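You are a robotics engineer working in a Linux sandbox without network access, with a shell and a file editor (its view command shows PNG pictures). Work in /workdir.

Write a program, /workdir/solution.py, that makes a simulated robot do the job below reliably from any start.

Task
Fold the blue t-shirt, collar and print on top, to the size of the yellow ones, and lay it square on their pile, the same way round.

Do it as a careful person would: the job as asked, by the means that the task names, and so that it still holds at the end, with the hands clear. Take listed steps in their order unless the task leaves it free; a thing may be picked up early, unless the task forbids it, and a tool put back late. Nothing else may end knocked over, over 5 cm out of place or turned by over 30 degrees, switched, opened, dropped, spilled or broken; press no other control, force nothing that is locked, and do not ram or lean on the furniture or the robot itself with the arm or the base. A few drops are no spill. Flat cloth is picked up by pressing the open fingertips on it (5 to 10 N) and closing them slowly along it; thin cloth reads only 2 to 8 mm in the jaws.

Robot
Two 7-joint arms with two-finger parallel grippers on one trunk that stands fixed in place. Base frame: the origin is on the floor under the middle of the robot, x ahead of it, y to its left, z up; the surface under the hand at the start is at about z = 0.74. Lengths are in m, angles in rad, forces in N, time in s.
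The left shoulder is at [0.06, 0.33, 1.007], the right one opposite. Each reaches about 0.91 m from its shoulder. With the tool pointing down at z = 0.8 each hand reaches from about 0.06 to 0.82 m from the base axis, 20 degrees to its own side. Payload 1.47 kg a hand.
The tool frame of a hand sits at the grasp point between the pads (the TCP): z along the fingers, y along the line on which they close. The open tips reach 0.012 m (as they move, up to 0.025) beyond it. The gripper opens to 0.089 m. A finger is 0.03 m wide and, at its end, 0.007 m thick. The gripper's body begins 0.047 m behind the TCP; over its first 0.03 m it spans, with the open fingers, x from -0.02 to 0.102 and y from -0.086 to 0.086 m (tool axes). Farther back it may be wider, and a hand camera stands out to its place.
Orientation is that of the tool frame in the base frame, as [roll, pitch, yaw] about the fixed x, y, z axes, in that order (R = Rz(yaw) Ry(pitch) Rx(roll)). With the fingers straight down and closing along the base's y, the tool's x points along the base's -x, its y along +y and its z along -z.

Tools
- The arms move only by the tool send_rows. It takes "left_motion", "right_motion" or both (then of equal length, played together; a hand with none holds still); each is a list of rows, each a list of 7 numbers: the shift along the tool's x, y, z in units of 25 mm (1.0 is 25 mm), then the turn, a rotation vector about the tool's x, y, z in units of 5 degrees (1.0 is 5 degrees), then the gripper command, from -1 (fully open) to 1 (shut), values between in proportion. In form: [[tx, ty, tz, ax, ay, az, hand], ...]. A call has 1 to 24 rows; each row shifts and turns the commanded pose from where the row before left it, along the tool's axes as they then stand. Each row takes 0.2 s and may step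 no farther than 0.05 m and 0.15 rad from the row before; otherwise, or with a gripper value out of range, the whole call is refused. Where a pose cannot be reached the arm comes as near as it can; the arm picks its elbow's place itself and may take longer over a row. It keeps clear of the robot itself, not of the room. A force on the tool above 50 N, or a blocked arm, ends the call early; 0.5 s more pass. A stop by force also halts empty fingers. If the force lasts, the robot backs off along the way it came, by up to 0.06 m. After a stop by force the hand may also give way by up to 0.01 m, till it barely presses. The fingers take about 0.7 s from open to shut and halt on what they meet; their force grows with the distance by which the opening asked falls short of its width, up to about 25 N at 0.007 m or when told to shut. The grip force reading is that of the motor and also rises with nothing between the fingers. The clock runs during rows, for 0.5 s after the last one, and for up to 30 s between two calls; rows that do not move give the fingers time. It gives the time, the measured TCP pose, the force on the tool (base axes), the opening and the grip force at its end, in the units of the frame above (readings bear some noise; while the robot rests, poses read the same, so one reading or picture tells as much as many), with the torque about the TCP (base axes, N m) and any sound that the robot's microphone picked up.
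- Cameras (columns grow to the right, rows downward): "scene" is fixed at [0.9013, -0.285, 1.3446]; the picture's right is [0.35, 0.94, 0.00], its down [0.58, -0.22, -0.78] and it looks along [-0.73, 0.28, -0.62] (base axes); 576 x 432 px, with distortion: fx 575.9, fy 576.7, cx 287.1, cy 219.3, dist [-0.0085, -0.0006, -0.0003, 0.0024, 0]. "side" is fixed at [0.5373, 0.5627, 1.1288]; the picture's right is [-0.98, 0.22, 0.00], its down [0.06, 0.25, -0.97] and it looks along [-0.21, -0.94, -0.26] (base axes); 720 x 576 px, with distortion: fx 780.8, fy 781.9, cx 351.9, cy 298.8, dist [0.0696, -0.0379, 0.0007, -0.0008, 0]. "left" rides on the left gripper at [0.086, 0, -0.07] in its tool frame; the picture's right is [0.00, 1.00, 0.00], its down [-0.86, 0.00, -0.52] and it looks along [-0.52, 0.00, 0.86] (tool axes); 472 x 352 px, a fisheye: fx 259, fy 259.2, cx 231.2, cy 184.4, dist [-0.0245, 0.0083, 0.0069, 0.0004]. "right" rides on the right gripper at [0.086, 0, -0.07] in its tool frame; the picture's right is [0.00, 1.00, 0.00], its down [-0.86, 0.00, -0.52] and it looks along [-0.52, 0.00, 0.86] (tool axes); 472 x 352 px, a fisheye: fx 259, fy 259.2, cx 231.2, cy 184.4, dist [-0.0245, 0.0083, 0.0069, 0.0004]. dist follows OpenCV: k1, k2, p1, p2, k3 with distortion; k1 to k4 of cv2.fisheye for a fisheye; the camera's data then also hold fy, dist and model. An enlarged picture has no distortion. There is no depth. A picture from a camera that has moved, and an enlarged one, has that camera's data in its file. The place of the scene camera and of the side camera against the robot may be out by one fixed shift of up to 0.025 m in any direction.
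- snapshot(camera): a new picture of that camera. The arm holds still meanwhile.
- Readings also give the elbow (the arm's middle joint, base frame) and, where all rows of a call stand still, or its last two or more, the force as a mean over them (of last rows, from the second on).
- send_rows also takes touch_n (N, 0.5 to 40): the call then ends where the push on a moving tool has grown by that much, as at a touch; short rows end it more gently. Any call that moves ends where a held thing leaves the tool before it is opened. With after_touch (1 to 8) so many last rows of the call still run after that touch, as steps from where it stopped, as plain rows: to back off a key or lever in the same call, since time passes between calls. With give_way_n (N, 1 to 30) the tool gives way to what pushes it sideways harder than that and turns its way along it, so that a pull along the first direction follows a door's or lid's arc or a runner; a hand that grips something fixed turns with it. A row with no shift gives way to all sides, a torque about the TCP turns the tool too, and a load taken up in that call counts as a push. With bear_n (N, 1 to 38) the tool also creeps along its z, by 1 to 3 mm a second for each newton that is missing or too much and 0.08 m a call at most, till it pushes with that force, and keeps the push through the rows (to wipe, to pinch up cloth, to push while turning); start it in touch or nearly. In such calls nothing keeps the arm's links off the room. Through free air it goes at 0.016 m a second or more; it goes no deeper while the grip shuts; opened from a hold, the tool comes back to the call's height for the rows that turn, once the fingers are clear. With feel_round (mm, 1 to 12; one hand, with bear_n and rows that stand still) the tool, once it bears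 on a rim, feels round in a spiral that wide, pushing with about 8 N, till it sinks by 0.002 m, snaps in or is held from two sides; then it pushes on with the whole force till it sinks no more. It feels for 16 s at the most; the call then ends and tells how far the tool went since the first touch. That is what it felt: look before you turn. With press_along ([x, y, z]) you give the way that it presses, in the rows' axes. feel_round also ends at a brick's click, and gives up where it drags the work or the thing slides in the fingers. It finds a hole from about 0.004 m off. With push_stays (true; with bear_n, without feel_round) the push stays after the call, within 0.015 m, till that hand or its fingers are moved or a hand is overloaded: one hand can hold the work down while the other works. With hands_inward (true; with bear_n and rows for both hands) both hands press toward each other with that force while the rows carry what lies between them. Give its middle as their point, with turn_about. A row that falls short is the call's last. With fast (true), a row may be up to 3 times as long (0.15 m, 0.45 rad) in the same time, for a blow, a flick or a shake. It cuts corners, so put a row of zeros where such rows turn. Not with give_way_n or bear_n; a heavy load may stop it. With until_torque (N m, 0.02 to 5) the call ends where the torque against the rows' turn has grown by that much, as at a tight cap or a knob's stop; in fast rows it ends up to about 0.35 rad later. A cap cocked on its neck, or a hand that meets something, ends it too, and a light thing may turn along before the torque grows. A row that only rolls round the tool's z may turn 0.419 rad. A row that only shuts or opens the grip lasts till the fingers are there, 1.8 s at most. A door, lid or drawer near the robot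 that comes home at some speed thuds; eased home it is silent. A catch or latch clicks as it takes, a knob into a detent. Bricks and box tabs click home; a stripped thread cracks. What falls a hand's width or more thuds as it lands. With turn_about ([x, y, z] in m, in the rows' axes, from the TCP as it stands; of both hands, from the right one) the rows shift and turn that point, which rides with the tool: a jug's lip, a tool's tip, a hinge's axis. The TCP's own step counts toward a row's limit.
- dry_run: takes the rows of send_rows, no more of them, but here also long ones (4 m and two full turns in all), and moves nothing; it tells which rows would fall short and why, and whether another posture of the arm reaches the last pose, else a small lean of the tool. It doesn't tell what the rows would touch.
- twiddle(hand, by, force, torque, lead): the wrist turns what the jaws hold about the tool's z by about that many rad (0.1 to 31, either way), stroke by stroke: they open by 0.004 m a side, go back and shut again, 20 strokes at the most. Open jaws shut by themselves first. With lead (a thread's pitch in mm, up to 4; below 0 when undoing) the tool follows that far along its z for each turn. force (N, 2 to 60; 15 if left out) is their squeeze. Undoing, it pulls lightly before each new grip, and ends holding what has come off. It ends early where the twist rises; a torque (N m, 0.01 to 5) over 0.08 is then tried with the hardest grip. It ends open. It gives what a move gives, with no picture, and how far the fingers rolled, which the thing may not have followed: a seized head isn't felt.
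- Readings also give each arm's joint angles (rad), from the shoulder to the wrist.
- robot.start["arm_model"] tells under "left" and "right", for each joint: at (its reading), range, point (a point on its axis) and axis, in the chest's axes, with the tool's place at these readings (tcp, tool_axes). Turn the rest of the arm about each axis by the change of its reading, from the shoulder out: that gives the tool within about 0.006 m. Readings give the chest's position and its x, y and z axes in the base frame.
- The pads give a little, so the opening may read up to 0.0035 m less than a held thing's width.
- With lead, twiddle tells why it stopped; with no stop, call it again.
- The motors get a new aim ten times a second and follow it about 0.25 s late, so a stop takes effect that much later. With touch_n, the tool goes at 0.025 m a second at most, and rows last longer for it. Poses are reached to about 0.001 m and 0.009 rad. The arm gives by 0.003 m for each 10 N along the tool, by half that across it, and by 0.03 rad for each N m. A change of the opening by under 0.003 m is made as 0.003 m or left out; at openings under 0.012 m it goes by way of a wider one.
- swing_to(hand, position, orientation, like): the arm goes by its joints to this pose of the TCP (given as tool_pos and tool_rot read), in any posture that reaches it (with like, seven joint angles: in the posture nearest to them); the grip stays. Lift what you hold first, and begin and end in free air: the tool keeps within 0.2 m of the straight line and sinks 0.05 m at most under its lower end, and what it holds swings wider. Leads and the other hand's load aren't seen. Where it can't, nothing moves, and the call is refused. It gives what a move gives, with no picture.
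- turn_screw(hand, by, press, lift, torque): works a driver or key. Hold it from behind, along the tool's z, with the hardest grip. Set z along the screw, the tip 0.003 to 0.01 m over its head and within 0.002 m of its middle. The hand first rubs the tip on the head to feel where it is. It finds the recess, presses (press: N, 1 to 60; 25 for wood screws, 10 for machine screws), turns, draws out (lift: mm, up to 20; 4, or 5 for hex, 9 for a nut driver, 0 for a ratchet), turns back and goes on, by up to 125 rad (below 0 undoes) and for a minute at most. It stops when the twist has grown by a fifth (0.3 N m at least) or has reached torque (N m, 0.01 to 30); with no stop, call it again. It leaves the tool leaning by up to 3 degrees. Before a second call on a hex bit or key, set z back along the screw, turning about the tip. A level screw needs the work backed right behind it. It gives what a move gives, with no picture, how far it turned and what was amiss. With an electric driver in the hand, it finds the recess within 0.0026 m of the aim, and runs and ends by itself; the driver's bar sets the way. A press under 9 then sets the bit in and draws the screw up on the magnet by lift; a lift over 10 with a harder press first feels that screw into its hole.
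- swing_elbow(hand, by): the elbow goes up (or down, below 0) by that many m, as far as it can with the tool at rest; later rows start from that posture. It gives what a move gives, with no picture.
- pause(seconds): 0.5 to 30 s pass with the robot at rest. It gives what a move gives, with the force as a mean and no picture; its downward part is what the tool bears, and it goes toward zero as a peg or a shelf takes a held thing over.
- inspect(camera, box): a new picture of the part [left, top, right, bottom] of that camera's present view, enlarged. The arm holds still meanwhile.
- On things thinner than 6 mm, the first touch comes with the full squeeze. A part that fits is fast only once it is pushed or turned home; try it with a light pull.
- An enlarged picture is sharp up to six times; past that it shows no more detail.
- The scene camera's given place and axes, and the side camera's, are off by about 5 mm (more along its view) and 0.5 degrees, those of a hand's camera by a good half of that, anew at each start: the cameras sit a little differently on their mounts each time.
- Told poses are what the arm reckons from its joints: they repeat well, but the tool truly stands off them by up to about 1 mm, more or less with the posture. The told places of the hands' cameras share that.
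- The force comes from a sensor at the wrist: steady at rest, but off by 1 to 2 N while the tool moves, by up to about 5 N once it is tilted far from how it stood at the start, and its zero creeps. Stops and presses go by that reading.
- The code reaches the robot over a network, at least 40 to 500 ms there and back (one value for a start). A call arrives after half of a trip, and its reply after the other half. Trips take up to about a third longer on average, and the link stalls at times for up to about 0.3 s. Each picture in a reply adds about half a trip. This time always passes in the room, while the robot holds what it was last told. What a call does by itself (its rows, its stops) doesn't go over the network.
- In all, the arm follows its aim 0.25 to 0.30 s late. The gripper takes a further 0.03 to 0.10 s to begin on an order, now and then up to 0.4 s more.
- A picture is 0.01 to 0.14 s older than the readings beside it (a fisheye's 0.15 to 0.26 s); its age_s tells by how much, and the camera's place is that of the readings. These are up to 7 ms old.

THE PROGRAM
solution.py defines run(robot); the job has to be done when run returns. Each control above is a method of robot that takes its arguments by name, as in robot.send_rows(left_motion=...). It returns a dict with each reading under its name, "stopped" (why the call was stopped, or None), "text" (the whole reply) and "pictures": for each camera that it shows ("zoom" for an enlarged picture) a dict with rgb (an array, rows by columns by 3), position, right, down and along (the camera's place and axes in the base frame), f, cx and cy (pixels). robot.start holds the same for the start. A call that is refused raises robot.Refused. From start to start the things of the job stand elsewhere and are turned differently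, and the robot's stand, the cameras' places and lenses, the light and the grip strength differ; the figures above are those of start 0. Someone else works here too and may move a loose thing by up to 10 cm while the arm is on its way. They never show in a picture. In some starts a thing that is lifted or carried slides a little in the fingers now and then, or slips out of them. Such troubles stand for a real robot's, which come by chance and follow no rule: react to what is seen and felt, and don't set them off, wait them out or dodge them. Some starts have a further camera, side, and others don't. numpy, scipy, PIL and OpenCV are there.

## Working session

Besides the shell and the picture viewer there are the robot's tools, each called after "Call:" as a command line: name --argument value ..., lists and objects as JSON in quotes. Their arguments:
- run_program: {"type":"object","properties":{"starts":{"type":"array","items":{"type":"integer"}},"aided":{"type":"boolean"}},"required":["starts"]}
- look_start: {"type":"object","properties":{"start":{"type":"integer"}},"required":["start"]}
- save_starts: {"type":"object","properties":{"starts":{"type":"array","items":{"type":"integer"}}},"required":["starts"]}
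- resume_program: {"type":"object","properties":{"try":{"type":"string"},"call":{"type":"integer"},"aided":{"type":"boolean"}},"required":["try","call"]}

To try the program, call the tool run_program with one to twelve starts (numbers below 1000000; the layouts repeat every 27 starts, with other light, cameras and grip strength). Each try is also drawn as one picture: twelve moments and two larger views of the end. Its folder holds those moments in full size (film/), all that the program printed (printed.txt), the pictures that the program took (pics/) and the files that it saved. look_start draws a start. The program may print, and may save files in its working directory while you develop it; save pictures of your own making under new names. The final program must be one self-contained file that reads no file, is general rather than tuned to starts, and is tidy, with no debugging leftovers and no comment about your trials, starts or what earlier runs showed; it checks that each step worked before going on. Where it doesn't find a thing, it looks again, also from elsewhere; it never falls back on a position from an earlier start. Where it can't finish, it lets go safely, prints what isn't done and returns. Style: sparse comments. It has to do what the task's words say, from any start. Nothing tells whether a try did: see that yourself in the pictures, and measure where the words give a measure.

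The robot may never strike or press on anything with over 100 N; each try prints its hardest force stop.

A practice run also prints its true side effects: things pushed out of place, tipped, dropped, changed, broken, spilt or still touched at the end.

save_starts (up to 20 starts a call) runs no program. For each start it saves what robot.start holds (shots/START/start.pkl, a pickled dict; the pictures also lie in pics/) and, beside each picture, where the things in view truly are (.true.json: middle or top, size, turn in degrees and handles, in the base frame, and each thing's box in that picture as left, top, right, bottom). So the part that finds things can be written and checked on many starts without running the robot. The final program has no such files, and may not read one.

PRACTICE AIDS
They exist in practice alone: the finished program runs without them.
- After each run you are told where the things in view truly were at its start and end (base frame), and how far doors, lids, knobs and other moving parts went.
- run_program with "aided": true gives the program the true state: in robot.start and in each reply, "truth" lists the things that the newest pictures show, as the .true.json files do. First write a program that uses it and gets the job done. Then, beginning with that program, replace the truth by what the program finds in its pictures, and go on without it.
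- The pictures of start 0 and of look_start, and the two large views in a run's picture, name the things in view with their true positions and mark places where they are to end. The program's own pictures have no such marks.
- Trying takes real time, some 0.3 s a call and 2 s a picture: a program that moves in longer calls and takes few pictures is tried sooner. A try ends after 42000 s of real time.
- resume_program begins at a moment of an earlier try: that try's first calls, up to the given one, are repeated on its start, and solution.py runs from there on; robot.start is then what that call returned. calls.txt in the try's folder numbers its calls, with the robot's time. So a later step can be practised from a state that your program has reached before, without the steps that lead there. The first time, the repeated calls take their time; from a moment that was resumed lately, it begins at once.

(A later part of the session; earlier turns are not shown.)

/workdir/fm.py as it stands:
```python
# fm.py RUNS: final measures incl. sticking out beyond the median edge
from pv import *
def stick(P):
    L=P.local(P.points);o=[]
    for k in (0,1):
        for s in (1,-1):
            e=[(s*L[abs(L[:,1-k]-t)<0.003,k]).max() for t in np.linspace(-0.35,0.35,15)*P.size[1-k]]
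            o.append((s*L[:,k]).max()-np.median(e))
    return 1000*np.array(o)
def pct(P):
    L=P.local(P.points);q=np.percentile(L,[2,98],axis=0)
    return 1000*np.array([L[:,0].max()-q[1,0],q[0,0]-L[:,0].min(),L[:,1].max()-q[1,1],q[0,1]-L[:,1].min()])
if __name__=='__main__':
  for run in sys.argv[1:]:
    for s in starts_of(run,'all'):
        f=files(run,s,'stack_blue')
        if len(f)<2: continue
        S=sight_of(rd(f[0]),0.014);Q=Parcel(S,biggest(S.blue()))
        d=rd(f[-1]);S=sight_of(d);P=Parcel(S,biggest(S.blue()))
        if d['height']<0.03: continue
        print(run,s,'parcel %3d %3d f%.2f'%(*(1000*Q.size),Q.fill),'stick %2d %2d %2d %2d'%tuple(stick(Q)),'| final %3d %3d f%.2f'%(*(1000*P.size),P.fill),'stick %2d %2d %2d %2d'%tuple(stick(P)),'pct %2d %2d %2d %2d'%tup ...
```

Call:
run_program --starts '[199,201,202,203,205,206,208,209,210,211,214,215]' --aided true

```text
start 199: the program ran to its end; ended at 1313 s after 491 calls; force stops 0; side effects: none; picture: runs/026_start199/film.png
truly, at the start (base frame, m): blue t-shirt middle [0.574, -0.045, 0.772], its own corners (two of the hem, then the upper outer ends) [[0.497, -0.066, 0.741], [0.567, -0.043, 0.741], [0.643, -0.131, 0.741], [0.504, 0.019, 0.741]], the middle of its top edge [0.661, -0.05, 0.745], 20% lying open; folded yellow t-shirt middle [0.558, 0.194, 0.771], turned -109.0 degrees; folded yellow t-shirt middle [0.567, 0.196, 0.75], turned -112.0 degrees
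truly, at the end (base frame, m): blue t-shirt middle [0.644, -0.142, 0.754], its own corners (two of the hem, then the upper outer ends) [[0.683, -0.377, 0.745], [0.543, -0.264, 0.742], [0.56, -0.077, 0.753], [0.561, -0.122, 0.749]], the middle of its top edge [0.691, 0.052, 0.758], 38% lying open
Attempt 1 failed: forced.
Attempt 2 failed: the shirt could not be spread.
Attempt 3 failed: the shirt could not be spread.
          ^^^^^^^^^^^^^^^^^^^^^^^^^^^^
RuntimeError: enough

start 201: the program ran to its end; ended at 758 s after 259 calls; force stops 0; side effects: none; picture: runs/026_start201/film.png
truly, at the start (base frame, m): blue t-shirt middle [0.527, -0.113, 0.772], its own corners (two of the hem, then the upper outer ends) [[0.45, -0.094, 0.741], [0.521, -0.107, 0.741], [0.545, -0.222, 0.741], [0.497, -0.023, 0.741]], the middle of its top edge [0.6, -0.159, 0.745], 21% lying open; folded yellow t-shirt middle [0.453, 0.194, 0.771], turned -111.0 degrees; folded yellow t-shirt middle [0.463, 0.197, 0.75], turned -113.0 degrees
truly, at the end (base frame, m): blue t-shirt middle [0.485, -0.195, 0.76], its own corners (two of the hem, then the upper outer ends) [[0.417, -0.293, 0.742], [0.472, -0.351, 0.742], [0.378, -0.211, 0.754], [0.461, -0.226, 0.782]], the middle of its top edge [0.587, -0.194, 0.757], 29% lying open
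Attempt 1 failed: stopped in row 15 (left hand): the held thing left the tool; the commanded pose is now the measured one.
Attempt 2 failed: stopped in row 10 (left hand): the held thing left the tool; the commanded pose is now the measured one.
Attempt 3 failed: the shirt does not lie flat on its face.
Attempt 4 failed: stopped in row 7 (left hand): the held thing left the tool; the commanded pose is now the measured one.
Attempt 5 failed: stopped in row 9 (left hand): the held thing left the tool; the commanded pose is now the measured one.
          ^^^^^^^^^^^^^^^^^^^^^^^^^^^^
RuntimeError: enough

start 202: the program ran to its end; ended at 952 s after 403 calls; force stops 0; side effects: none; picture: runs/026_start202/film.png
truly, at the start (base frame, m): blue t-shirt middle [0.573, -0.076, 0.772], its own corners (two of the hem, then the upper outer ends) [[0.496, -0.096, 0.741], [0.566, -0.074, 0.741], [0.641, -0.163, 0.741], [0.504, -0.012, 0.741]], the middle of its top edge [0.66, -0.081, 0.745], 20% lying open; folded yellow t-shirt middle [0.509, 0.165, 0.771], turned -88.0 degrees; folded yellow t-shirt middle [0.519, 0.17, 0.75], turned -90.0 degrees
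truly, at the end (base frame, m): blue t-shirt middle [0.498, 0.162, 0.795], its own corners (two of the hem, then the upper outer ends) [[0.55, 0.161, 0.789], [0.549, 0.146, 0.788], [0.565, 0.192, 0.799], [0.555, 0.157, 0.785]], the middle of its top edge [0.616, 0.157, 0.784], 29% lying open
Attempt 1 failed: forced.
Attempt 2 failed: the shirt does not lie flat on its face.
Attempt 3 failed: the shirt is not folded square to the size of the others.
          ^^^^^^^^^^^^^^^^^^^^^^^^^^^^
RuntimeError: enough

start 203: the program ran to its end; ended at 748 s after 288 calls; force stops 0; side effects: none; picture: runs/026_start203/film.png
truly, at the start (base frame, m): blue t-shirt middle [0.494, -0.03, 0.772], its own corners (two of the hem, then the upper outer ends) [[0.421, -0.061, 0.741], [0.486, -0.029, 0.741], [0.573, -0.106, 0.741], [0.416, 0.024, 0.741]], the middle of its top edge [0.58, -0.023, 0.745], 21% lying open; folded yellow t-shirt middle [0.494, 0.244, 0.771], turned -74.0 degrees; folded yellow t-shirt middle [0.503, 0.256, 0.75], turned -76.0 degrees
truly, at the end (base frame, m): blue t-shirt middle [0.484, 0.241, 0.795], its own corners (two of the hem, then the upper outer ends) [[0.547, 0.264, 0.797], [0.559, 0.245, 0.789], [0.511, 0.292, 0.81], [0.498, 0.259, 0.787]], the middle of its top edge [0.593, 0.275, 0.784], 28% lying open
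Attempt 1 failed: forced slip.
Attempt 2 failed: the shirt slipped out of the fingers.
The blue t-shirt lies folded on the pile.

start 205: the program ran to its end; ended at 589 s after 237 calls; force stops 0; side effects: none; picture: runs/026_start205/film.png
truly, at the start (base frame, m): blue t-shirt middle [0.556, -0.053, 0.772], its own corners (two of the hem, then the upper outer ends) [[0.485, -0.089, 0.741], [0.548, -0.052, 0.741], [0.641, -0.123, 0.741], [0.474, -0.005, 0.741]], the middle of its top edge [0.642, -0.04, 0.745], 21% lying open; folded yellow t-shirt middle [0.568, 0.178, 0.771], turned -80.0 degrees; folded yellow t-shirt middle [0.579, 0.19, 0.75], turned -82.0 degrees
truly, at the end (base frame, m): blue t-shirt middle [0.477, -0.2, 0.761], its own corners (two of the hem, then the upper outer ends) [[0.414, -0.177, 0.8], [0.632, -0.193, 0.742], [0.469, -0.267, 0.781], [0.51, -0.397, 0.744]], the middle of its top edge [0.389, -0.194, 0.743], 30% lying open
Attempt 1 failed: forced slip.
Attempt 2 failed: the shirt does not lie flat on its face.
Attempt 3 failed: the shirt slipped out of the fingers.
Attempt 4 failed: stopped in row 6 (right hand): the held thing left the tool; the commanded pose is now the measured one.
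Attempt 5 failed: the shirt slipped out of the fingers.
          ^^^^^^^^^^^^^^^^^^^^^^^^^^^^
RuntimeError: enough

start 206: the program ran to its end; ended at 1036 s after 423 calls; force stops 0; side effects: none; picture: runs/026_start206/film.png
truly, at the start (base frame, m): blue t-shirt middle [0.538, -0.051, 0.772], its own corners (two of the hem, then the upper outer ends) [[0.462, -0.028, 0.741], [0.533, -0.045, 0.741], [0.551, -0.161, 0.741], [0.513, 0.04, 0.741]], the middle of its top edge [0.609, -0.101, 0.745], 20% lying open; folded yellow t-shirt middle [0.518, 0.192, 0.771], turned -69.0 degrees; folded yellow t-shirt middle [0.527, 0.201, 0.75], turned -72.0 degrees
truly, at the end (base frame, m): blue t-shirt middle [0.421, -0.15, 0.761], its own corners (two of the hem, then the upper outer ends) [[0.392, -0.025, 0.742], [0.465, -0.085, 0.763], [0.612, -0.182, 0.754], [0.393, -0.123, 0.741]], the middle of its top edge [0.375, -0.18, 0.776], 27% lying open
Attempt 1 failed: forced slip.
Attempt 2 failed: stopped in row 6 (right hand): the held thing left the tool; the commanded pose is now the measured one.
Attempt 3 failed: stopped in row 8 (right hand): the held thing left the tool; the commanded pose is now the measured one.
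Attempt 4 failed: the shirt slipped out of the fingers.
          ^^^^^^^^^^^^^^^^^^^^^^^^^^^^
RuntimeError: enough

start 208: the program ran to its end; ended at 266 s after 129 calls; force stops 0; side effects: none; picture: runs/026_start208/film.png
truly, at the start (base frame, m): blue t-shirt middle [0.42, 0.319, 0.772], its own corners (two of the hem, then the upper outer ends) [[0.342, 0.303, 0.741], [0.413, 0.321, 0.741], [0.482, 0.228, 0.741], [0.355, 0.387, 0.741]], the middle of its top edge [0.506, 0.307, 0.745], 20% lying open; folded yellow t-shirt middle [0.36, 0.548, 0.771], turned -81.0 degrees; folded yellow t-shirt middle [0.371, 0.559, 0.75], turned -84.0 degrees
truly, at the end (base frame, m): blue t-shirt middle [0.36, 0.549, 0.8], its own corners (two of the hem, then the upper outer ends) [[0.395, 0.588, 0.793], [0.392, 0.528, 0.799], [0.397, 0.605, 0.811], [0.408, 0.593, 0.789]], the middle of its top edge [0.481, 0.543, 0.775], 26% lying open; folded yellow t-shirt middle [0.36, 0.548, 0.771], turned -81.0 degrees; folded yellow t-shirt middle [0.371, 0.559, 0.75], turned -84.0 degrees
The blue t-shirt lies folded on the pile.

start 209: the program ran to its end; ended at 584 s after 225 calls; force stops 0; side effects: none; picture: runs/026_start209/film.png
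truly, at the start (base frame, m): blue t-shirt middle [0.644, 0.162, 0.772], its own corners (two of the hem, then the upper outer ends) [[0.566, 0.177, 0.741], [0.638, 0.167, 0.741], [0.669, 0.055, 0.741], [0.609, 0.25, 0.741]], the middle of its top edge [0.72, 0.12, 0.745], 21% lying open; folded yellow t-shirt middle [0.632, 0.395, 0.771], turned -100.0 degrees; folded yellow t-shirt middle [0.641, 0.392, 0.75], turned -102.0 degrees
truly, at the end (base frame, m): blue t-shirt middle [0.628, 0.012, 0.746], its own corners (two of the hem, then the upper outer ends) [[0.81, -0.027, 0.749], [0.815, 0.017, 0.746], [0.543, 0.234, 0.752], [0.525, -0.215, 0.751]], the middle of its top edge [0.435, 0.015, 0.742], 78% lying open
Attempt 1 failed: the shirt slipped out of the fingers.
Attempt 2 failed: the shirt does not lie flat on its face.
Attempt 3 failed: stopped in row 8 (left hand): the held thing left the tool; the commanded pose is now the measured one.
Attempt 4 failed: stopped in row 4 (right hand): the held thing left the tool; the commanded pose is now the measured one.
Attempt 5 failed: the shirt does not lie flat on its face.
          ^^^^^^^^^^^^^^^^^^^^^^^^^^^^
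RuntimeError: enough

start 210: the program ran to its end; ended at 264 s after 120 calls; force stops 0; side effects: none; picture: runs/026_start210/film.png
truly, at the start (base frame, m): blue t-shirt middle [0.528, 0.14, 0.772], its own corners (two of the hem, then the upper outer ends) [[0.452, 0.117, 0.741], [0.52, 0.142, 0.741], [0.599, 0.055, 0.741], [0.457, 0.202, 0.741]], the middle of its top edge [0.615, 0.137, 0.745], 21% lying open; folded yellow t-shirt middle [0.56, 0.383, 0.771], turned -101.0 degrees; folded yellow t-shirt middle [0.57, 0.381, 0.75], turned -103.0 degrees
truly, at the end (base frame, m): blue t-shirt middle [0.556, 0.383, 0.796], its own corners (two of the hem, then the upper outer ends) [[0.625, 0.389, 0.787], [0.62, 0.348, 0.801], [0.599, 0.419, 0.808], [0.586, 0.415, 0.793]], the middle of its top edge [0.654, 0.342, 0.783], 25% lying open
The blue t-shirt lies folded on the pile.

start 211: the program ran to its end; ended at 661 s after 244 calls; force stops 0; side effects: none; picture: runs/026_start211/film.png
truly, at the start (base frame, m): blue t-shirt middle [0.437, 0.064, 0.772], its own corners (two of the hem, then the upper outer ends) [[0.359, 0.047, 0.741], [0.429, 0.066, 0.741], [0.5, -0.027, 0.741], [0.371, 0.132, 0.741]], the middle of its top edge [0.523, 0.054, 0.745], 21% lying open; folded yellow t-shirt middle [0.548, 0.327, 0.771], turned -86.0 degrees; folded yellow t-shirt middle [0.56, 0.333, 0.75], turned -89.0 degrees
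truly, at the end (base frame, m): blue t-shirt middle [0.48, -0.01, 0.753], its own corners (two of the hem, then the upper outer ends) [[0.391, -0.076, 0.742], [0.53, 0.153, 0.742], [0.384, 0.154, 0.743], [0.65, -0.004, 0.751]], the middle of its top edge [0.506, -0.053, 0.762], 39% lying open
Attempt 1 failed: the shirt slipped out of the fingers.
Attempt 2 failed: the shirt does not lie flat on its face.
Attempt 3 failed: stopped in row 6 (right hand): the held thing left the tool; the commanded pose is now the measured one.
Attempt 4 failed: the shirt does not lie flat on its face.
Attempt 5 failed: the shirt slipped out of the fingers.
          ^^^^^^^^^^^^^^^^^^^^^^^^^^^^
RuntimeError: enough

start 214: the program ran to its end; ended at 269 s after 118 calls; force stops 0; side effects: none; picture: runs/026_start214/film.png
truly, at the start (base frame, m): blue t-shirt middle [0.604, -0.038, 0.772], its own corners (two of the hem, then the upper outer ends) [[0.525, -0.034, 0.741], [0.598, -0.033, 0.741], [0.642, -0.141, 0.741], [0.558, 0.045, 0.741]], the middle of its top edge [0.685, -0.07, 0.745], 20% lying open; folded yellow t-shirt middle [0.625, 0.233, 0.771], turned -113.0 degrees
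truly, at the end (base frame, m): blue t-shirt middle [0.612, 0.236, 0.797], its own corners (two of the hem, then the upper outer ends) [[0.646, 0.214, 0.799], [0.647, 0.189, 0.8], [0.686, 0.24, 0.796], [0.663, 0.263, 0.795]], the middle of its top edge [0.719, 0.187, 0.783], 27% lying open
The blue t-shirt lies folded on the pile.

start 215: the program ran to its end; ended at 809 s after 327 calls; force stops 0; side effects: none; picture: runs/026_start215/film.png
truly, at the start (base frame, m): blue t-shirt middle [0.654, -0.04, 0.772], its own corners (two of the hem, then the upper outer ends) [[0.579, -0.015, 0.741], [0.649, -0.034, 0.741], [0.664, -0.15, 0.741], [0.631, 0.052, 0.741]], the middle of its top edge [0.724, -0.092, 0.745], 21% lying open; folded yellow t-shirt middle [0.644, 0.185, 0.771], turned -118.0 degrees; folded yellow t-shirt middle [0.653, 0.189, 0.75], turned -120.0 degrees
truly, at the end (base frame, m): blue t-shirt middle [0.638, 0.182, 0.798], its own corners (two of the hem, then the upper outer ends) [[0.723, 0.195, 0.787], [0.696, 0.122, 0.799], [0.703, 0.194, 0.81], [0.647, 0.233, 0.797]], the middle of its top edge [0.73, 0.131, 0.783], 27% lying open
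Attempt 1 failed: the shirt is not folded square to the size of the others.
The blue t-shirt lies folded on the pile.
```

```bash
cd /workdir; for s in 201 209 211 205 206 203 215; do echo == $s; grep -n "ATTEMPT\|PINCH\|CHECK\|Trouble:" runs/026_start$s/log.txt | grep -v "raise" | sed -E "s/\(\[[^]]*\], -?[0-9]+, \[[^]]*\], ([0-9.]+)\)/\1/g" | cut -c1-110 | head -32; done
```

```text
== 201
2:ATTEMPT 0
26:PINCH lay_by_ends True {'l': 0.0075, 'r': 0.0052} gap 0.057
50:<run_path>.Trouble: stopped in row 15 (left hand): the held thing left the tool; the commanded pose is now 
55:ATTEMPT 1
66:PINCH lay_by_ends True {'l': 0.0067, 'r': 0.0067} gap 0.179
92:<run_path>.Trouble: stopped in row 10 (left hand): the held thing left the tool; the commanded pose is now 
97:ATTEMPT 2
106:PINCH lay_by_ends True {'l': 0.0072, 'r': 0.0055} gap 0.096
122:PINCH lay_by_ends True {'l': 0.0029, 'r': 0.0061} gap 0.234
138:PINCH lay_by_ends True {'l': 0.0052, 'r': 0.0072} gap 0.315
155:PINCH lay_by_ends True {'l': 0.0052, 'r': 0.0064} gap 0.107
174:PINCH lay_by_ends True {'l': 0.0043, 'r': 0.0035} gap 0.267
191:PINCH lay_by_hem True {'l': 0.0052, 'r': 0.002} gap 0.070
219:<run_path>.Trouble: the shirt does not lie flat on its face
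223:ATTEMPT 3
232:PINCH lay_by_one_end True {'r': 0.0029} gap 0.432
247:PINCH lay_by_ends True {'l': 0.0041, 'r': 0.0052} gap 0.296
262:PINCH lay_by_ends True {'l': 0.0067, 'r': 0.0064} gap 0.309
279:PINCH lay_by_ends True {'l': 0.0072, 'r': 0.0052} gap 0.274
305:<run_path>.Trouble: stopped in row 7 (left hand): the held thing left the tool; the commanded pose is now 
310:ATTEMPT 4
319:PINCH lay_by_ends True {'l': 0.0084, 'r': 0.0064} gap 0.137
345:<run_path>.Trouble: stopped in row 9 (left hand): the held thing left the tool; the commanded pose is now 
350:ATTEMPT 5
== 209
2:ATTEMPT 0
23:PINCH lay_by_ends True {'l': 0.0071, 'r': 0.006} gap 0.062
44:<run_path>.Trouble: the shirt slipped out of the fingers
49:ATTEMPT 1
59:PINCH lay_by_ends True {'l': 0.0076, 'r': 0.008} gap 0.107
74:PINCH lay_by_ends True {'l': 0.0076, 'r': 0.0048} gap 0.176
90:PINCH lay_by_hem True {'l': 0.0023, 'r': 0.0021} gap 0.124
117:<run_path>.Trouble: the shirt does not lie flat on its face
121:ATTEMPT 2
130:PINCH lay_by_one_end True {'l': 0.0028} gap 0.403
144:PINCH lay_by_ends True {'l': 0.0044, 'r': 0.006} gap 0.278
162:PINCH lay_by_ends True {'l': 0.0037, 'r': 0.0044} gap 0.320
188:<run_path>.Trouble: stopped in row 8 (left hand): the held thing left the tool; the commanded pose is now 
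193:ATTEMPT 3
206:PINCH lay_by_ends True {'l': 0.0055, 'r': 0.006} gap 0.115
222:PINCH lay_by_hem True {'l': 0.0028, 'r': 0.0069} gap 0.091
242:<run_path>.Trouble: stopped in row 4 (right hand): the held thing left the tool; the commanded pose is now
247:ATTEMPT 4
258:PINCH lay_by_ends True {'l': 0.0053, 'r': 0.0053} gap 0.176
274:PINCH lay_by_hem True {'l': 0.0028, 'r': 0.0021} gap 0.125
302:<run_path>.Trouble: the shirt does not lie flat on its face
306:ATTEMPT 5
== 211
2:ATTEMPT 0
24:PINCH lay_by_ends True {'l': 0.0076, 'r': 0.0032} gap 0.020
45:<run_path>.Trouble: the shirt slipped out of the fingers
50:ATTEMPT 1
63:PINCH lay_by_ends True {'l': 0.0072, 'r': 0.0065} gap 0.127
80:PINCH lay_by_ends True {'l': 0.0076, 'r': 0.004} gap 0.217
96:PINCH lay_by_hem True {'l': 0.0032, 'r': 0.0024} gap 0.116
124:<run_path>.Trouble: the shirt does not lie flat on its face
128:ATTEMPT 2
137:PINCH lay_by_one_end True {'r': 0.0032} gap 0.300
151:PINCH lay_by_ends True {'l': 0.0043, 'r': 0.0067} gap 0.292
177:<run_path>.Trouble: stopped in row 6 (right hand): the held thing left the tool; the commanded pose is now
182:ATTEMPT 3
195:PINCH lay_by_ends True {'l': 0.0076, 'r': 0.0056} gap 0.143
213:PINCH lay_by_ends True {'l': 0.006, 'r': 0.0079} gap 0.272
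228:PINCH lay_by_ends True {'l': 0.0036, 'r': 0.0067} gap 0.185
243:PINCH lay_by_hem True {'l': 0.0029, 'r': 0.0019} gap 0.104
270:<run_path>.Trouble: the shirt does not lie flat on its face
274:ATTEMPT 4
283:PINCH lay_by_one_end True {'r': 0.0032} gap 0.394
297:PINCH lay_by_ends True {'l': 0.0067, 'r': 0.006} gap 0.307
320:<run_path>.Trouble: the shirt slipped out of the fingers
325:ATTEMPT 5
== 205
2:ATTEMPT 0
26:PINCH lay_by_ends True {'l': 0.0085, 'r': 0.0059} gap 0.020
39:PINCH lay_by_hem True {'l': 0.0029, 'r': 0.0029} gap 0.106
58:<run_path>.Trouble: forced slip
63:ATTEMPT 1
74:PINCH lay_by_ends True {'l': 0.002, 'r': 0.0065} gap 0.131
92:PINCH lay_by_ends True {'l': 0.0029, 'r': 0.0079} gap 0.251
107:PINCH lay_by_ends True {'l': 0.004, 'r': 0.0072} gap 0.157
122:PINCH lay_by_hem True {'l': 0.0036, 'r': 0.0023} gap 0.111
150:<run_path>.Trouble: the shirt does not lie flat on its face
154:ATTEMPT 2
164:PINCH lay_by_one_end True {'r': 0.0056} gap 0.301
178:PINCH lay_by_ends True {'l': 0.0068, 'r': 0.0072} gap 0.276
201:<run_path>.Trouble: the shirt slipped out of the fingers
206:ATTEMPT 3
218:PINCH lay_by_ends True {'l': 0.0079, 'r': 0.0076} gap 0.056
244:<run_path>.Trouble: stopped in row 6 (right hand): the held thing left the tool; the commanded pose is now
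249:ATTEMPT 4
259:PINCH lay_by_one_end True {'r': 0.0072} gap 0.390
275:PINCH lay_by_ends True {'l': 0.0076, 'r': 0.0065} gap 0.185
291:PINCH lay_by_ends True {'l': 0.0076, 'r': 0.0065} gap 0.176
314:<run_path>.Trouble: the shirt slipped out of the fingers
319:ATTEMPT 5
== 206
2:ATTEMPT 0
26:PINCH lay_by_ends True {'l': 0.0077, 'r': 0.0056} gap 0.061
40:PINCH lay_by_hem True {'l': 0.0024, 'r': 0.0024} gap 0.113
59:PINCH fold_sides True {'r': 0.0021} gap 0.421
71:PINCH fold_sides True {'r': 0.0056} gap 0.293
83:PINCH fold_in_half True {'l': 0.0077, 'r': 0.0077} gap 0.050
99:<run_path>.Trouble: forced slip
104:ATTEMPT 1
114:PINCH lay_by_one_end True {'r': 0.0053} gap 0.370
130:PINCH lay_by_one_end True {'r': 0.0073} gap 0.305
146:PINCH lay_by_ends True {'l': 0.0046, 'r': 0.0056} gap 0.134
161:PINCH lay_by_ends True {'l': 0.0077, 'r': 0.0077} gap 0.222
177:PINCH lay_by_ends True {'l': 0.0038, 'r': 0.0066} gap 0.291
192:PINCH lay_by_ends True {'l': 0.0073, 'r': 0.0063} gap 0.280
207:PINCH lay_by_ends True {'l': 0.0077, 'r': 0.0073} gap 0.281
233:<run_path>.Trouble: stopped in row 6 (right hand): the held thing left the tool; the commanded pose is now
238:ATTEMPT 2
251:PINCH lay_by_ends True {'l': 0.0059, 'r': 0.0073} gap 0.049
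269:PINCH lay_by_hem False {'l': 0.0339, 'r': 0.0339} gap 0.130
281:PINCH lay_by_hem False {'l': 0.0343, 'r': 0.0339} gap 0.123
293:PINCH lay_by_hem False {'l': 0.0339, 'r': 0.0343} gap 0.119
305:PINCH lay_by_ends True {'l': 0.0032, 'r': 0.0059} gap 0.281
331:<run_path>.Trouble: stopped in row 8 (right hand): the held thing left the tool; the commanded pose is now
336:ATTEMPT 3
348:PINCH lay_by_ends True {'l': 0.0073, 'r': 0.0059} gap 0.171
363:PINCH lay_by_ends True {'l': 0.0084, 'r': 0.0056} gap 0.189
378:PINCH lay_by_ends True {'l': 0.0073, 'r': 0.0073} gap 0.220
396:PINCH lay_by_ends True {'l': 0.0056, 'r': 0.0035} gap 0.186
411:PINCH lay_by_ends True {'l': 0.0066, 'r': 0.0063} gap 0.147
428:PINCH lay_by_ends True {'l': 0.0073, 'r': 0.0077} gap 0.154
443:PINCH lay_by_ends True {'l': 0.0066, 'r': 0.0063} gap 0.226
466:<run_path>.Trouble: the shirt slipped out of the fingers
== 203
2:ATTEMPT 0
26:PINCH lay_by_ends True {'l': 0.0065, 'r': 0.0068} gap 0.019
45:<run_path>.Trouble: forced slip
50:ATTEMPT 1
59:PINCH lay_by_one_end True {'r': 0.0068} gap 0.309
77:PINCH lay_by_ends True {'l': 0.0061, 'r': 0.0095} gap 0.155
93:PINCH lay_by_ends True {'l': 0.0065, 'r': 0.0051} gap 0.228
108:PINCH lay_by_ends True {'l': 0.0048, 'r': 0.0044} gap 0.265
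123:PINCH lay_by_ends True {'l': 0.0054, 'r': 0.0068} gap 0.263
139:PINCH lay_by_ends True {'l': 0.0065, 'r': 0.0061} gap 0.274
162:<run_path>.Trouble: the shirt slipped out of the fingers
167:ATTEMPT 2
176:PINCH lay_by_one_end True {'r': 0.0048} gap 0.308
192:PINCH lay_by_ends True {'l': 0.0044, 'r': 0.0051} gap 0.274
207:PINCH lay_by_ends True {'l': 0.0071, 'r': 0.0061} gap 0.122
222:PINCH lay_by_ends True {'l': 0.0054, 'r': 0.0065} gap 0.225
238:PINCH lay_by_hem True {'l': 0.002, 'r': 0.0024} gap 0.120
257:PINCH fold_sides True {'r': 0.0024} gap 0.430
269:PINCH fold_sides True {'r': 0.0065} gap 0.300
279:PINCH fold_in_half True {'l': 0.0037, 'r': 0.0051} gap 0.054
290:CHECK table [228. 194.] fill 0.88 up True pile [229. 189.] 
295:PINCH carry_over True {'l': 0.0075, 'r': 0.0075} gap 0.041
303:CHECK laid [221. 204.] fill 0.88 up True pile [229. 189.] ('edges', [[-2.0, 8.0], [-6.0, 8.0]], 'angle -0.
== 215
2:ATTEMPT 0
25:PINCH lay_by_ends True {'l': 0.0063, 'r': 0.007} gap 0.060
40:PINCH lay_by_hem True {'l': 0.0019, 'r': 0.0022} gap 0.123
59:PINCH fold_sides True {'r': 0.0022} gap 0.465
71:PINCH fold_sides True {'r': 0.0059} gap 0.310
81:PINCH fold_in_half True {'l': 0.007, 'r': 0.0063} gap 0.047
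92:CHECK table [231. 183.] fill 0.87 up True pile [227. 187.] 
97:PINCH carry_over True {'l': 0.0078, 'r': 0.007} gap 0.044
106:CHECK laid [220. 215.] fill 0.85 up True pile [227. 187.] ('edges', [[-10.0, 10.0], [4.0, 17.0]], 'angle -
116:<run_path>.Trouble: the shirt is not folded square to the size of the others
120:ATTEMPT 1
131:PINCH lay_by_one_end True {'l': 0.0059} gap 0.428
147:PINCH lay_by_one_end True {'r': 0.0059} gap 0.399
161:PINCH lay_by_ends True {'l': 0.0067, 'r': 0.0078} gap 0.246
176:PINCH lay_by_ends True {'l': 0.0037, 'r': 0.0048} gap 0.281
193:PINCH lay_by_one_end True {'r': 0.0022} gap 0.411
208:PINCH lay_by_ends True {'l': 0.0067, 'r': 0.0052} gap 0.300
227:PINCH lay_by_ends True {'l': 0.007, 'r': 0.0052} gap 0.229
243:PINCH lay_by_hem True {'l': 0.0019, 'r': 0.003} gap 0.111
261:PINCH fold_sides True {'r': 0.0022} gap 0.456
273:PINCH fold_sides True {'r': 0.0059} gap 0.314
283:PINCH fold_in_half True {'l': 0.007, 'r': 0.0067} gap 0.045
294:CHECK table [222. 189.] fill 0.85 up True pile [227. 187.] 
299:PINCH carry_over True {'l': 0.0067, 'r': 0.0085} gap 0.043
308:CHECK laid [214. 203.] fill 0.87 up True pile [227. 187.] ('edges', [[-7.0, 4.0], [-5.0, 13.0]], 'angle -0
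```

```bash
cd /workdir; sed -n 18,32p runs/026_start209/log.txt | cut -c1-260; sed -n 18,32p runs/026_start211/log.txt | cut -c1-260;  sed -n 18,32p runs/026_start201/log.txt | cut -c1-260; python3 fm.py 026; python3 ms.py 026 202,203,208,210,214,215
```

```text
ROOM [0.69 0.  ] 0
 20 lay_by_ends send_[16] t=34.4 real=4 L 0.608 0.351 0.946 w0.0400 F0 q0.2,0.3,1.8 | R 0.667 -0.037 0.948 w0.0396 F0 q0.2,0.8,1.8 
 21 lay_by_ends send_[4] t=36.7 real=2 L 0.608 0.254 0.845 w0.0400 F0 q0.3,0.4,1.9 | R 0.664 0.063 0.845 w0.0396 F0 q0.4,1.0,2.0 
 24 lay_by_ends send_[3] t=39.3 real=27 L 0.608 0.251 0.772 w0.0400 F1 q0.3,0.6,1.9 | R 0.666 0.062 0.775 w0.0396 F0 q0.5,1.2,1.9 
 25 lay_by_ends send_[7] t=46.8 real=244 L 0.609 0.250 0.770 w0.0071 F7 q0.3,0.6,1.9 | R 0.669 0.064 0.767 w0.0060 F7 q0.5,1.2,1.9 
PINCH lay_by_ends True {'l': ([0.608, 0.251], 287, [0.0, 0.0], 0.0071), 'r': ([0.666, 0.063], -253, [0.04, 0.03], 0.006)} gap 0.062
 26 lay_by_ends send_[13] t=50.9 real=117 L 0.461 0.122 1.141 w0.0064 F0 q0.5,-0.1,2.1 | R 0.462 -0.122 1.140 w0.0048 F0 q0.2,-0.1,2.0 
 27 lay_by_ends send_[21] t=55.7 real=129 L 0.461 0.215 1.141 w0.0000 F0 q0.4,-0.2,1.9 | R 0.461 -0.214 1.139 w0.0048 F0 q0.1,-0.2,1.8 ["stopped in row 13 (right hand): the force on the tool changed by as much as was asked; the commanded pose now lies on the r
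Traceback (most recent call last):
  File "solution.py", line 1232, in do
    PlainJob.do(self)
    ~~~~~~~~~~~^^^^^^
  File "solution.py", line 1112, in do
    self.spread()
    ~~~~~~~~~~~^^
FOUND blue 4 [0.436 0.056] {'name': 'blue t-shirt', 'centre': [0.437, 0.064, 0.772], 'corners': [[0.329, 0.099, 0.744], [0.501, -0.046, 0.748], [0.541, 0.035, 0.742], [0.352, 0.151, 0.743]], 'top_z': 0.851, 'own_corners': [[0.359, 0.047, 0.741], [0.429, 0.066,
ROOM [ 0.63 -0.04] 0
 21 lay_by_ends send_[13] t=40.5 real=4 L 0.369 0.231 0.946 w0.0400 F1 q0.3,-0.5,-0.6 | R 0.488 -0.123 0.945 w0.0396 F0 q-0.5,0.1,1.4 
 22 lay_by_ends send_[4] t=43.0 real=2 L 0.370 0.132 0.846 w0.0400 F0 q0.4,-0.1,-0.4 | R 0.489 -0.020 0.845 w0.0396 F0 q-0.2,0.5,1.9 
 25 lay_by_ends send_[3] t=45.8 real=15 L 0.369 0.132 0.773 w0.0400 F1 q0.4,0.1,-0.3 | R 0.487 -0.021 0.772 w0.0396 F1 q-0.1,0.6,2.0 
 26 lay_by_ends send_[7] t=53.7 real=258 L 0.371 0.130 0.770 w0.0076 F8 q0.4,0.1,-0.3 | R 0.489 -0.020 0.769 w0.0032 F7 q-0.1,0.6,2.0 
PINCH lay_by_ends True {'l': ([0.37, 0.131], 128, [0.0, 0.0], 0.0076), 'r': ([0.488, -0.021], -232, [0.0, 0.0], 0.0032)} gap 0.020
 27 lay_by_ends send_[11] t=56.8 real=92 L 0.399 0.082 1.141 w0.0072 F1 q0.4,-0.2,-1.0 | R 0.400 -0.161 1.142 w0.0032 F1 q-0.5,-0.4,1.8 
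 28 lay_by_ends send_[22] t=61.9 real=124 L 0.400 0.177 1.141 w0.0000 F1 q0.4,-0.3,-1.2 | R 0.400 -0.256 1.143 w0.0032 F0 q-0.5,-0.5,1.5 ["stopped in row 14 (right hand): the force on the tool changed by as much as was asked; the commanded pose now lies on the
Traceback (most recent call last):
  File "solution.py", line 1232, in do
    PlainJob.do(self)
    ~~~~~~~~~~~^^^^^^
  File "solution.py", line 1112, in do
    self.spread()
FOUND blue 4 [ 0.522 -0.118] {'name': 'blue t-shirt', 'centre': [0.527, -0.113, 0.772], 'corners': [[0.445, -0.034, 0.744], [0.538, -0.24, 0.748], [0.608, -0.184, 0.742], [0.488, 0.003, 0.743]], 'top_z': 0.851, 'own_corners': [[0.45, -0.094, 0.741], [0.521, -0
ROOM [ 0.59 -0.19] 0
 23 lay_by_ends send_[16] t=50.2 real=4 L 0.492 0.079 0.945 w0.0400 F0 q-1.4,-0.5,2.0 | R 0.534 -0.310 0.945 w0.0397 F1 q0.3,0.0,1.4 
 24 lay_by_ends send_[4] t=52.9 real=2 L 0.491 -0.025 0.845 w0.0400 F1 q-1.6,-0.7,2.0 | R 0.534 -0.214 0.845 w0.0397 F1 q0.4,0.2,1.6 
 27 lay_by_ends send_[3] t=56.3 real=15 L 0.492 -0.023 0.772 w0.0400 F1 q-1.6,-0.9,1.9 | R 0.535 -0.213 0.772 w0.0397 F0 q0.4,0.4,1.5 
 28 lay_by_ends send_[7] t=64.3 real=265 L 0.492 -0.025 0.770 w0.0075 F7 q-1.7,-0.9,1.9 | R 0.537 -0.212 0.768 w0.0052 F9 q0.4,0.4,1.5 
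PINCH lay_by_ends True {'l': ([0.492, -0.023], 283, [0.0, 0.0], 0.0075), 'r': ([0.534, -0.213], -257, [0.0, 0.0], 0.0052)} gap 0.057
 29 lay_by_ends send_[11] t=68.3 real=104 L 0.360 -0.069 1.140 w0.0067 F0 q-1.1,-0.4,2.2 | R 0.362 -0.310 1.142 w0.0032 F1 q0.3,-0.5,1.7 
 30 lay_by_ends send_[22] t=73.7 real=140 L 0.358 0.045 1.139 w0.0000 F1 q-0.5,-0.4,2.0 | R 0.362 -0.425 1.143 w0.0032 F0 q0.2,-0.5,1.5 ['stopped in row 15 (left hand): the held thing left the tool; the commanded pose is now the measured one']
Traceback (most recent call last):
  File "solution.py", line 1232, in do
    PlainJob.do(self)
    ~~~~~~~~~~~^^^^^^
026 202 parcel 232 184 f0.86 stick 12  1  5  3 | final 223 215 f0.87 stick  4  0 12  4 pct 10  6 12  8
026 203 parcel 228 194 f0.88 stick  6  1  3  1 | final 221 204 f0.88 stick  8  2  5  1 pct 13  7 10  5
026 208 parcel 215 181 f0.86 stick 14  2  2  3 | final 234 178 f0.87 stick  2  4  2  7 pct  9  9  5 10
026 210 parcel 219 165 f0.92 stick  4  2  2  0 | final 215 186 f0.88 stick  4  1  2  4 pct  9  7  7  8
026 214 parcel 237 160 f0.89 stick 10  1  2  5 | final 235 191 f0.85 stick  9  1  6  6 pct 13  7  8 10
026 215 parcel 230 182 f0.87 stick 10  1  8  1 | final 213 203 f0.87 stick  5  1  4  2 pct  9  8  8  8
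   202(13) strip 163 173 171 168 155 140 | parcel 232x184 f0.86 178 176 163 | final 226x216 f0.87 a  0 216 204 182 out far  0 near -3 left 15 right 12
   203(14) strip 156 165 165 162 164 141 | parcel 225x192 f0.89 168 190 186 | final 221x205 f0.88 a  0 192 203 187 out far -2 near -4 left 13 right  3
   208(19) strip 142 151 152 149 143 130 | parcel 215x179 f0.86 149 177 169 | final 235x180 f0.87 a -2 179 172 155 out far 14 near -5 left-11 right  6
   210(21) strip 158 154 152 146 134 120 | parcel 218x166 f0.92 152 164 158 | final 217x187 f0.88 a -2 185 181 160 out far -3 near -7 left -6 right  6
   214(25) strip 154 159 150 155 154 136 | parcel 237x160 f0.89 146 153 158 | final 235x191 f0.85 a  0 190 178 158 out far -2 near  8 left -2 right  4
   215(26) strip 137 147 153 155 160 142 | parcel 228x181 f0.88 160 173 169 | final 220x209 f0.86 a  0 197 205 168 out far -8 near  0 left  8 right 11
```

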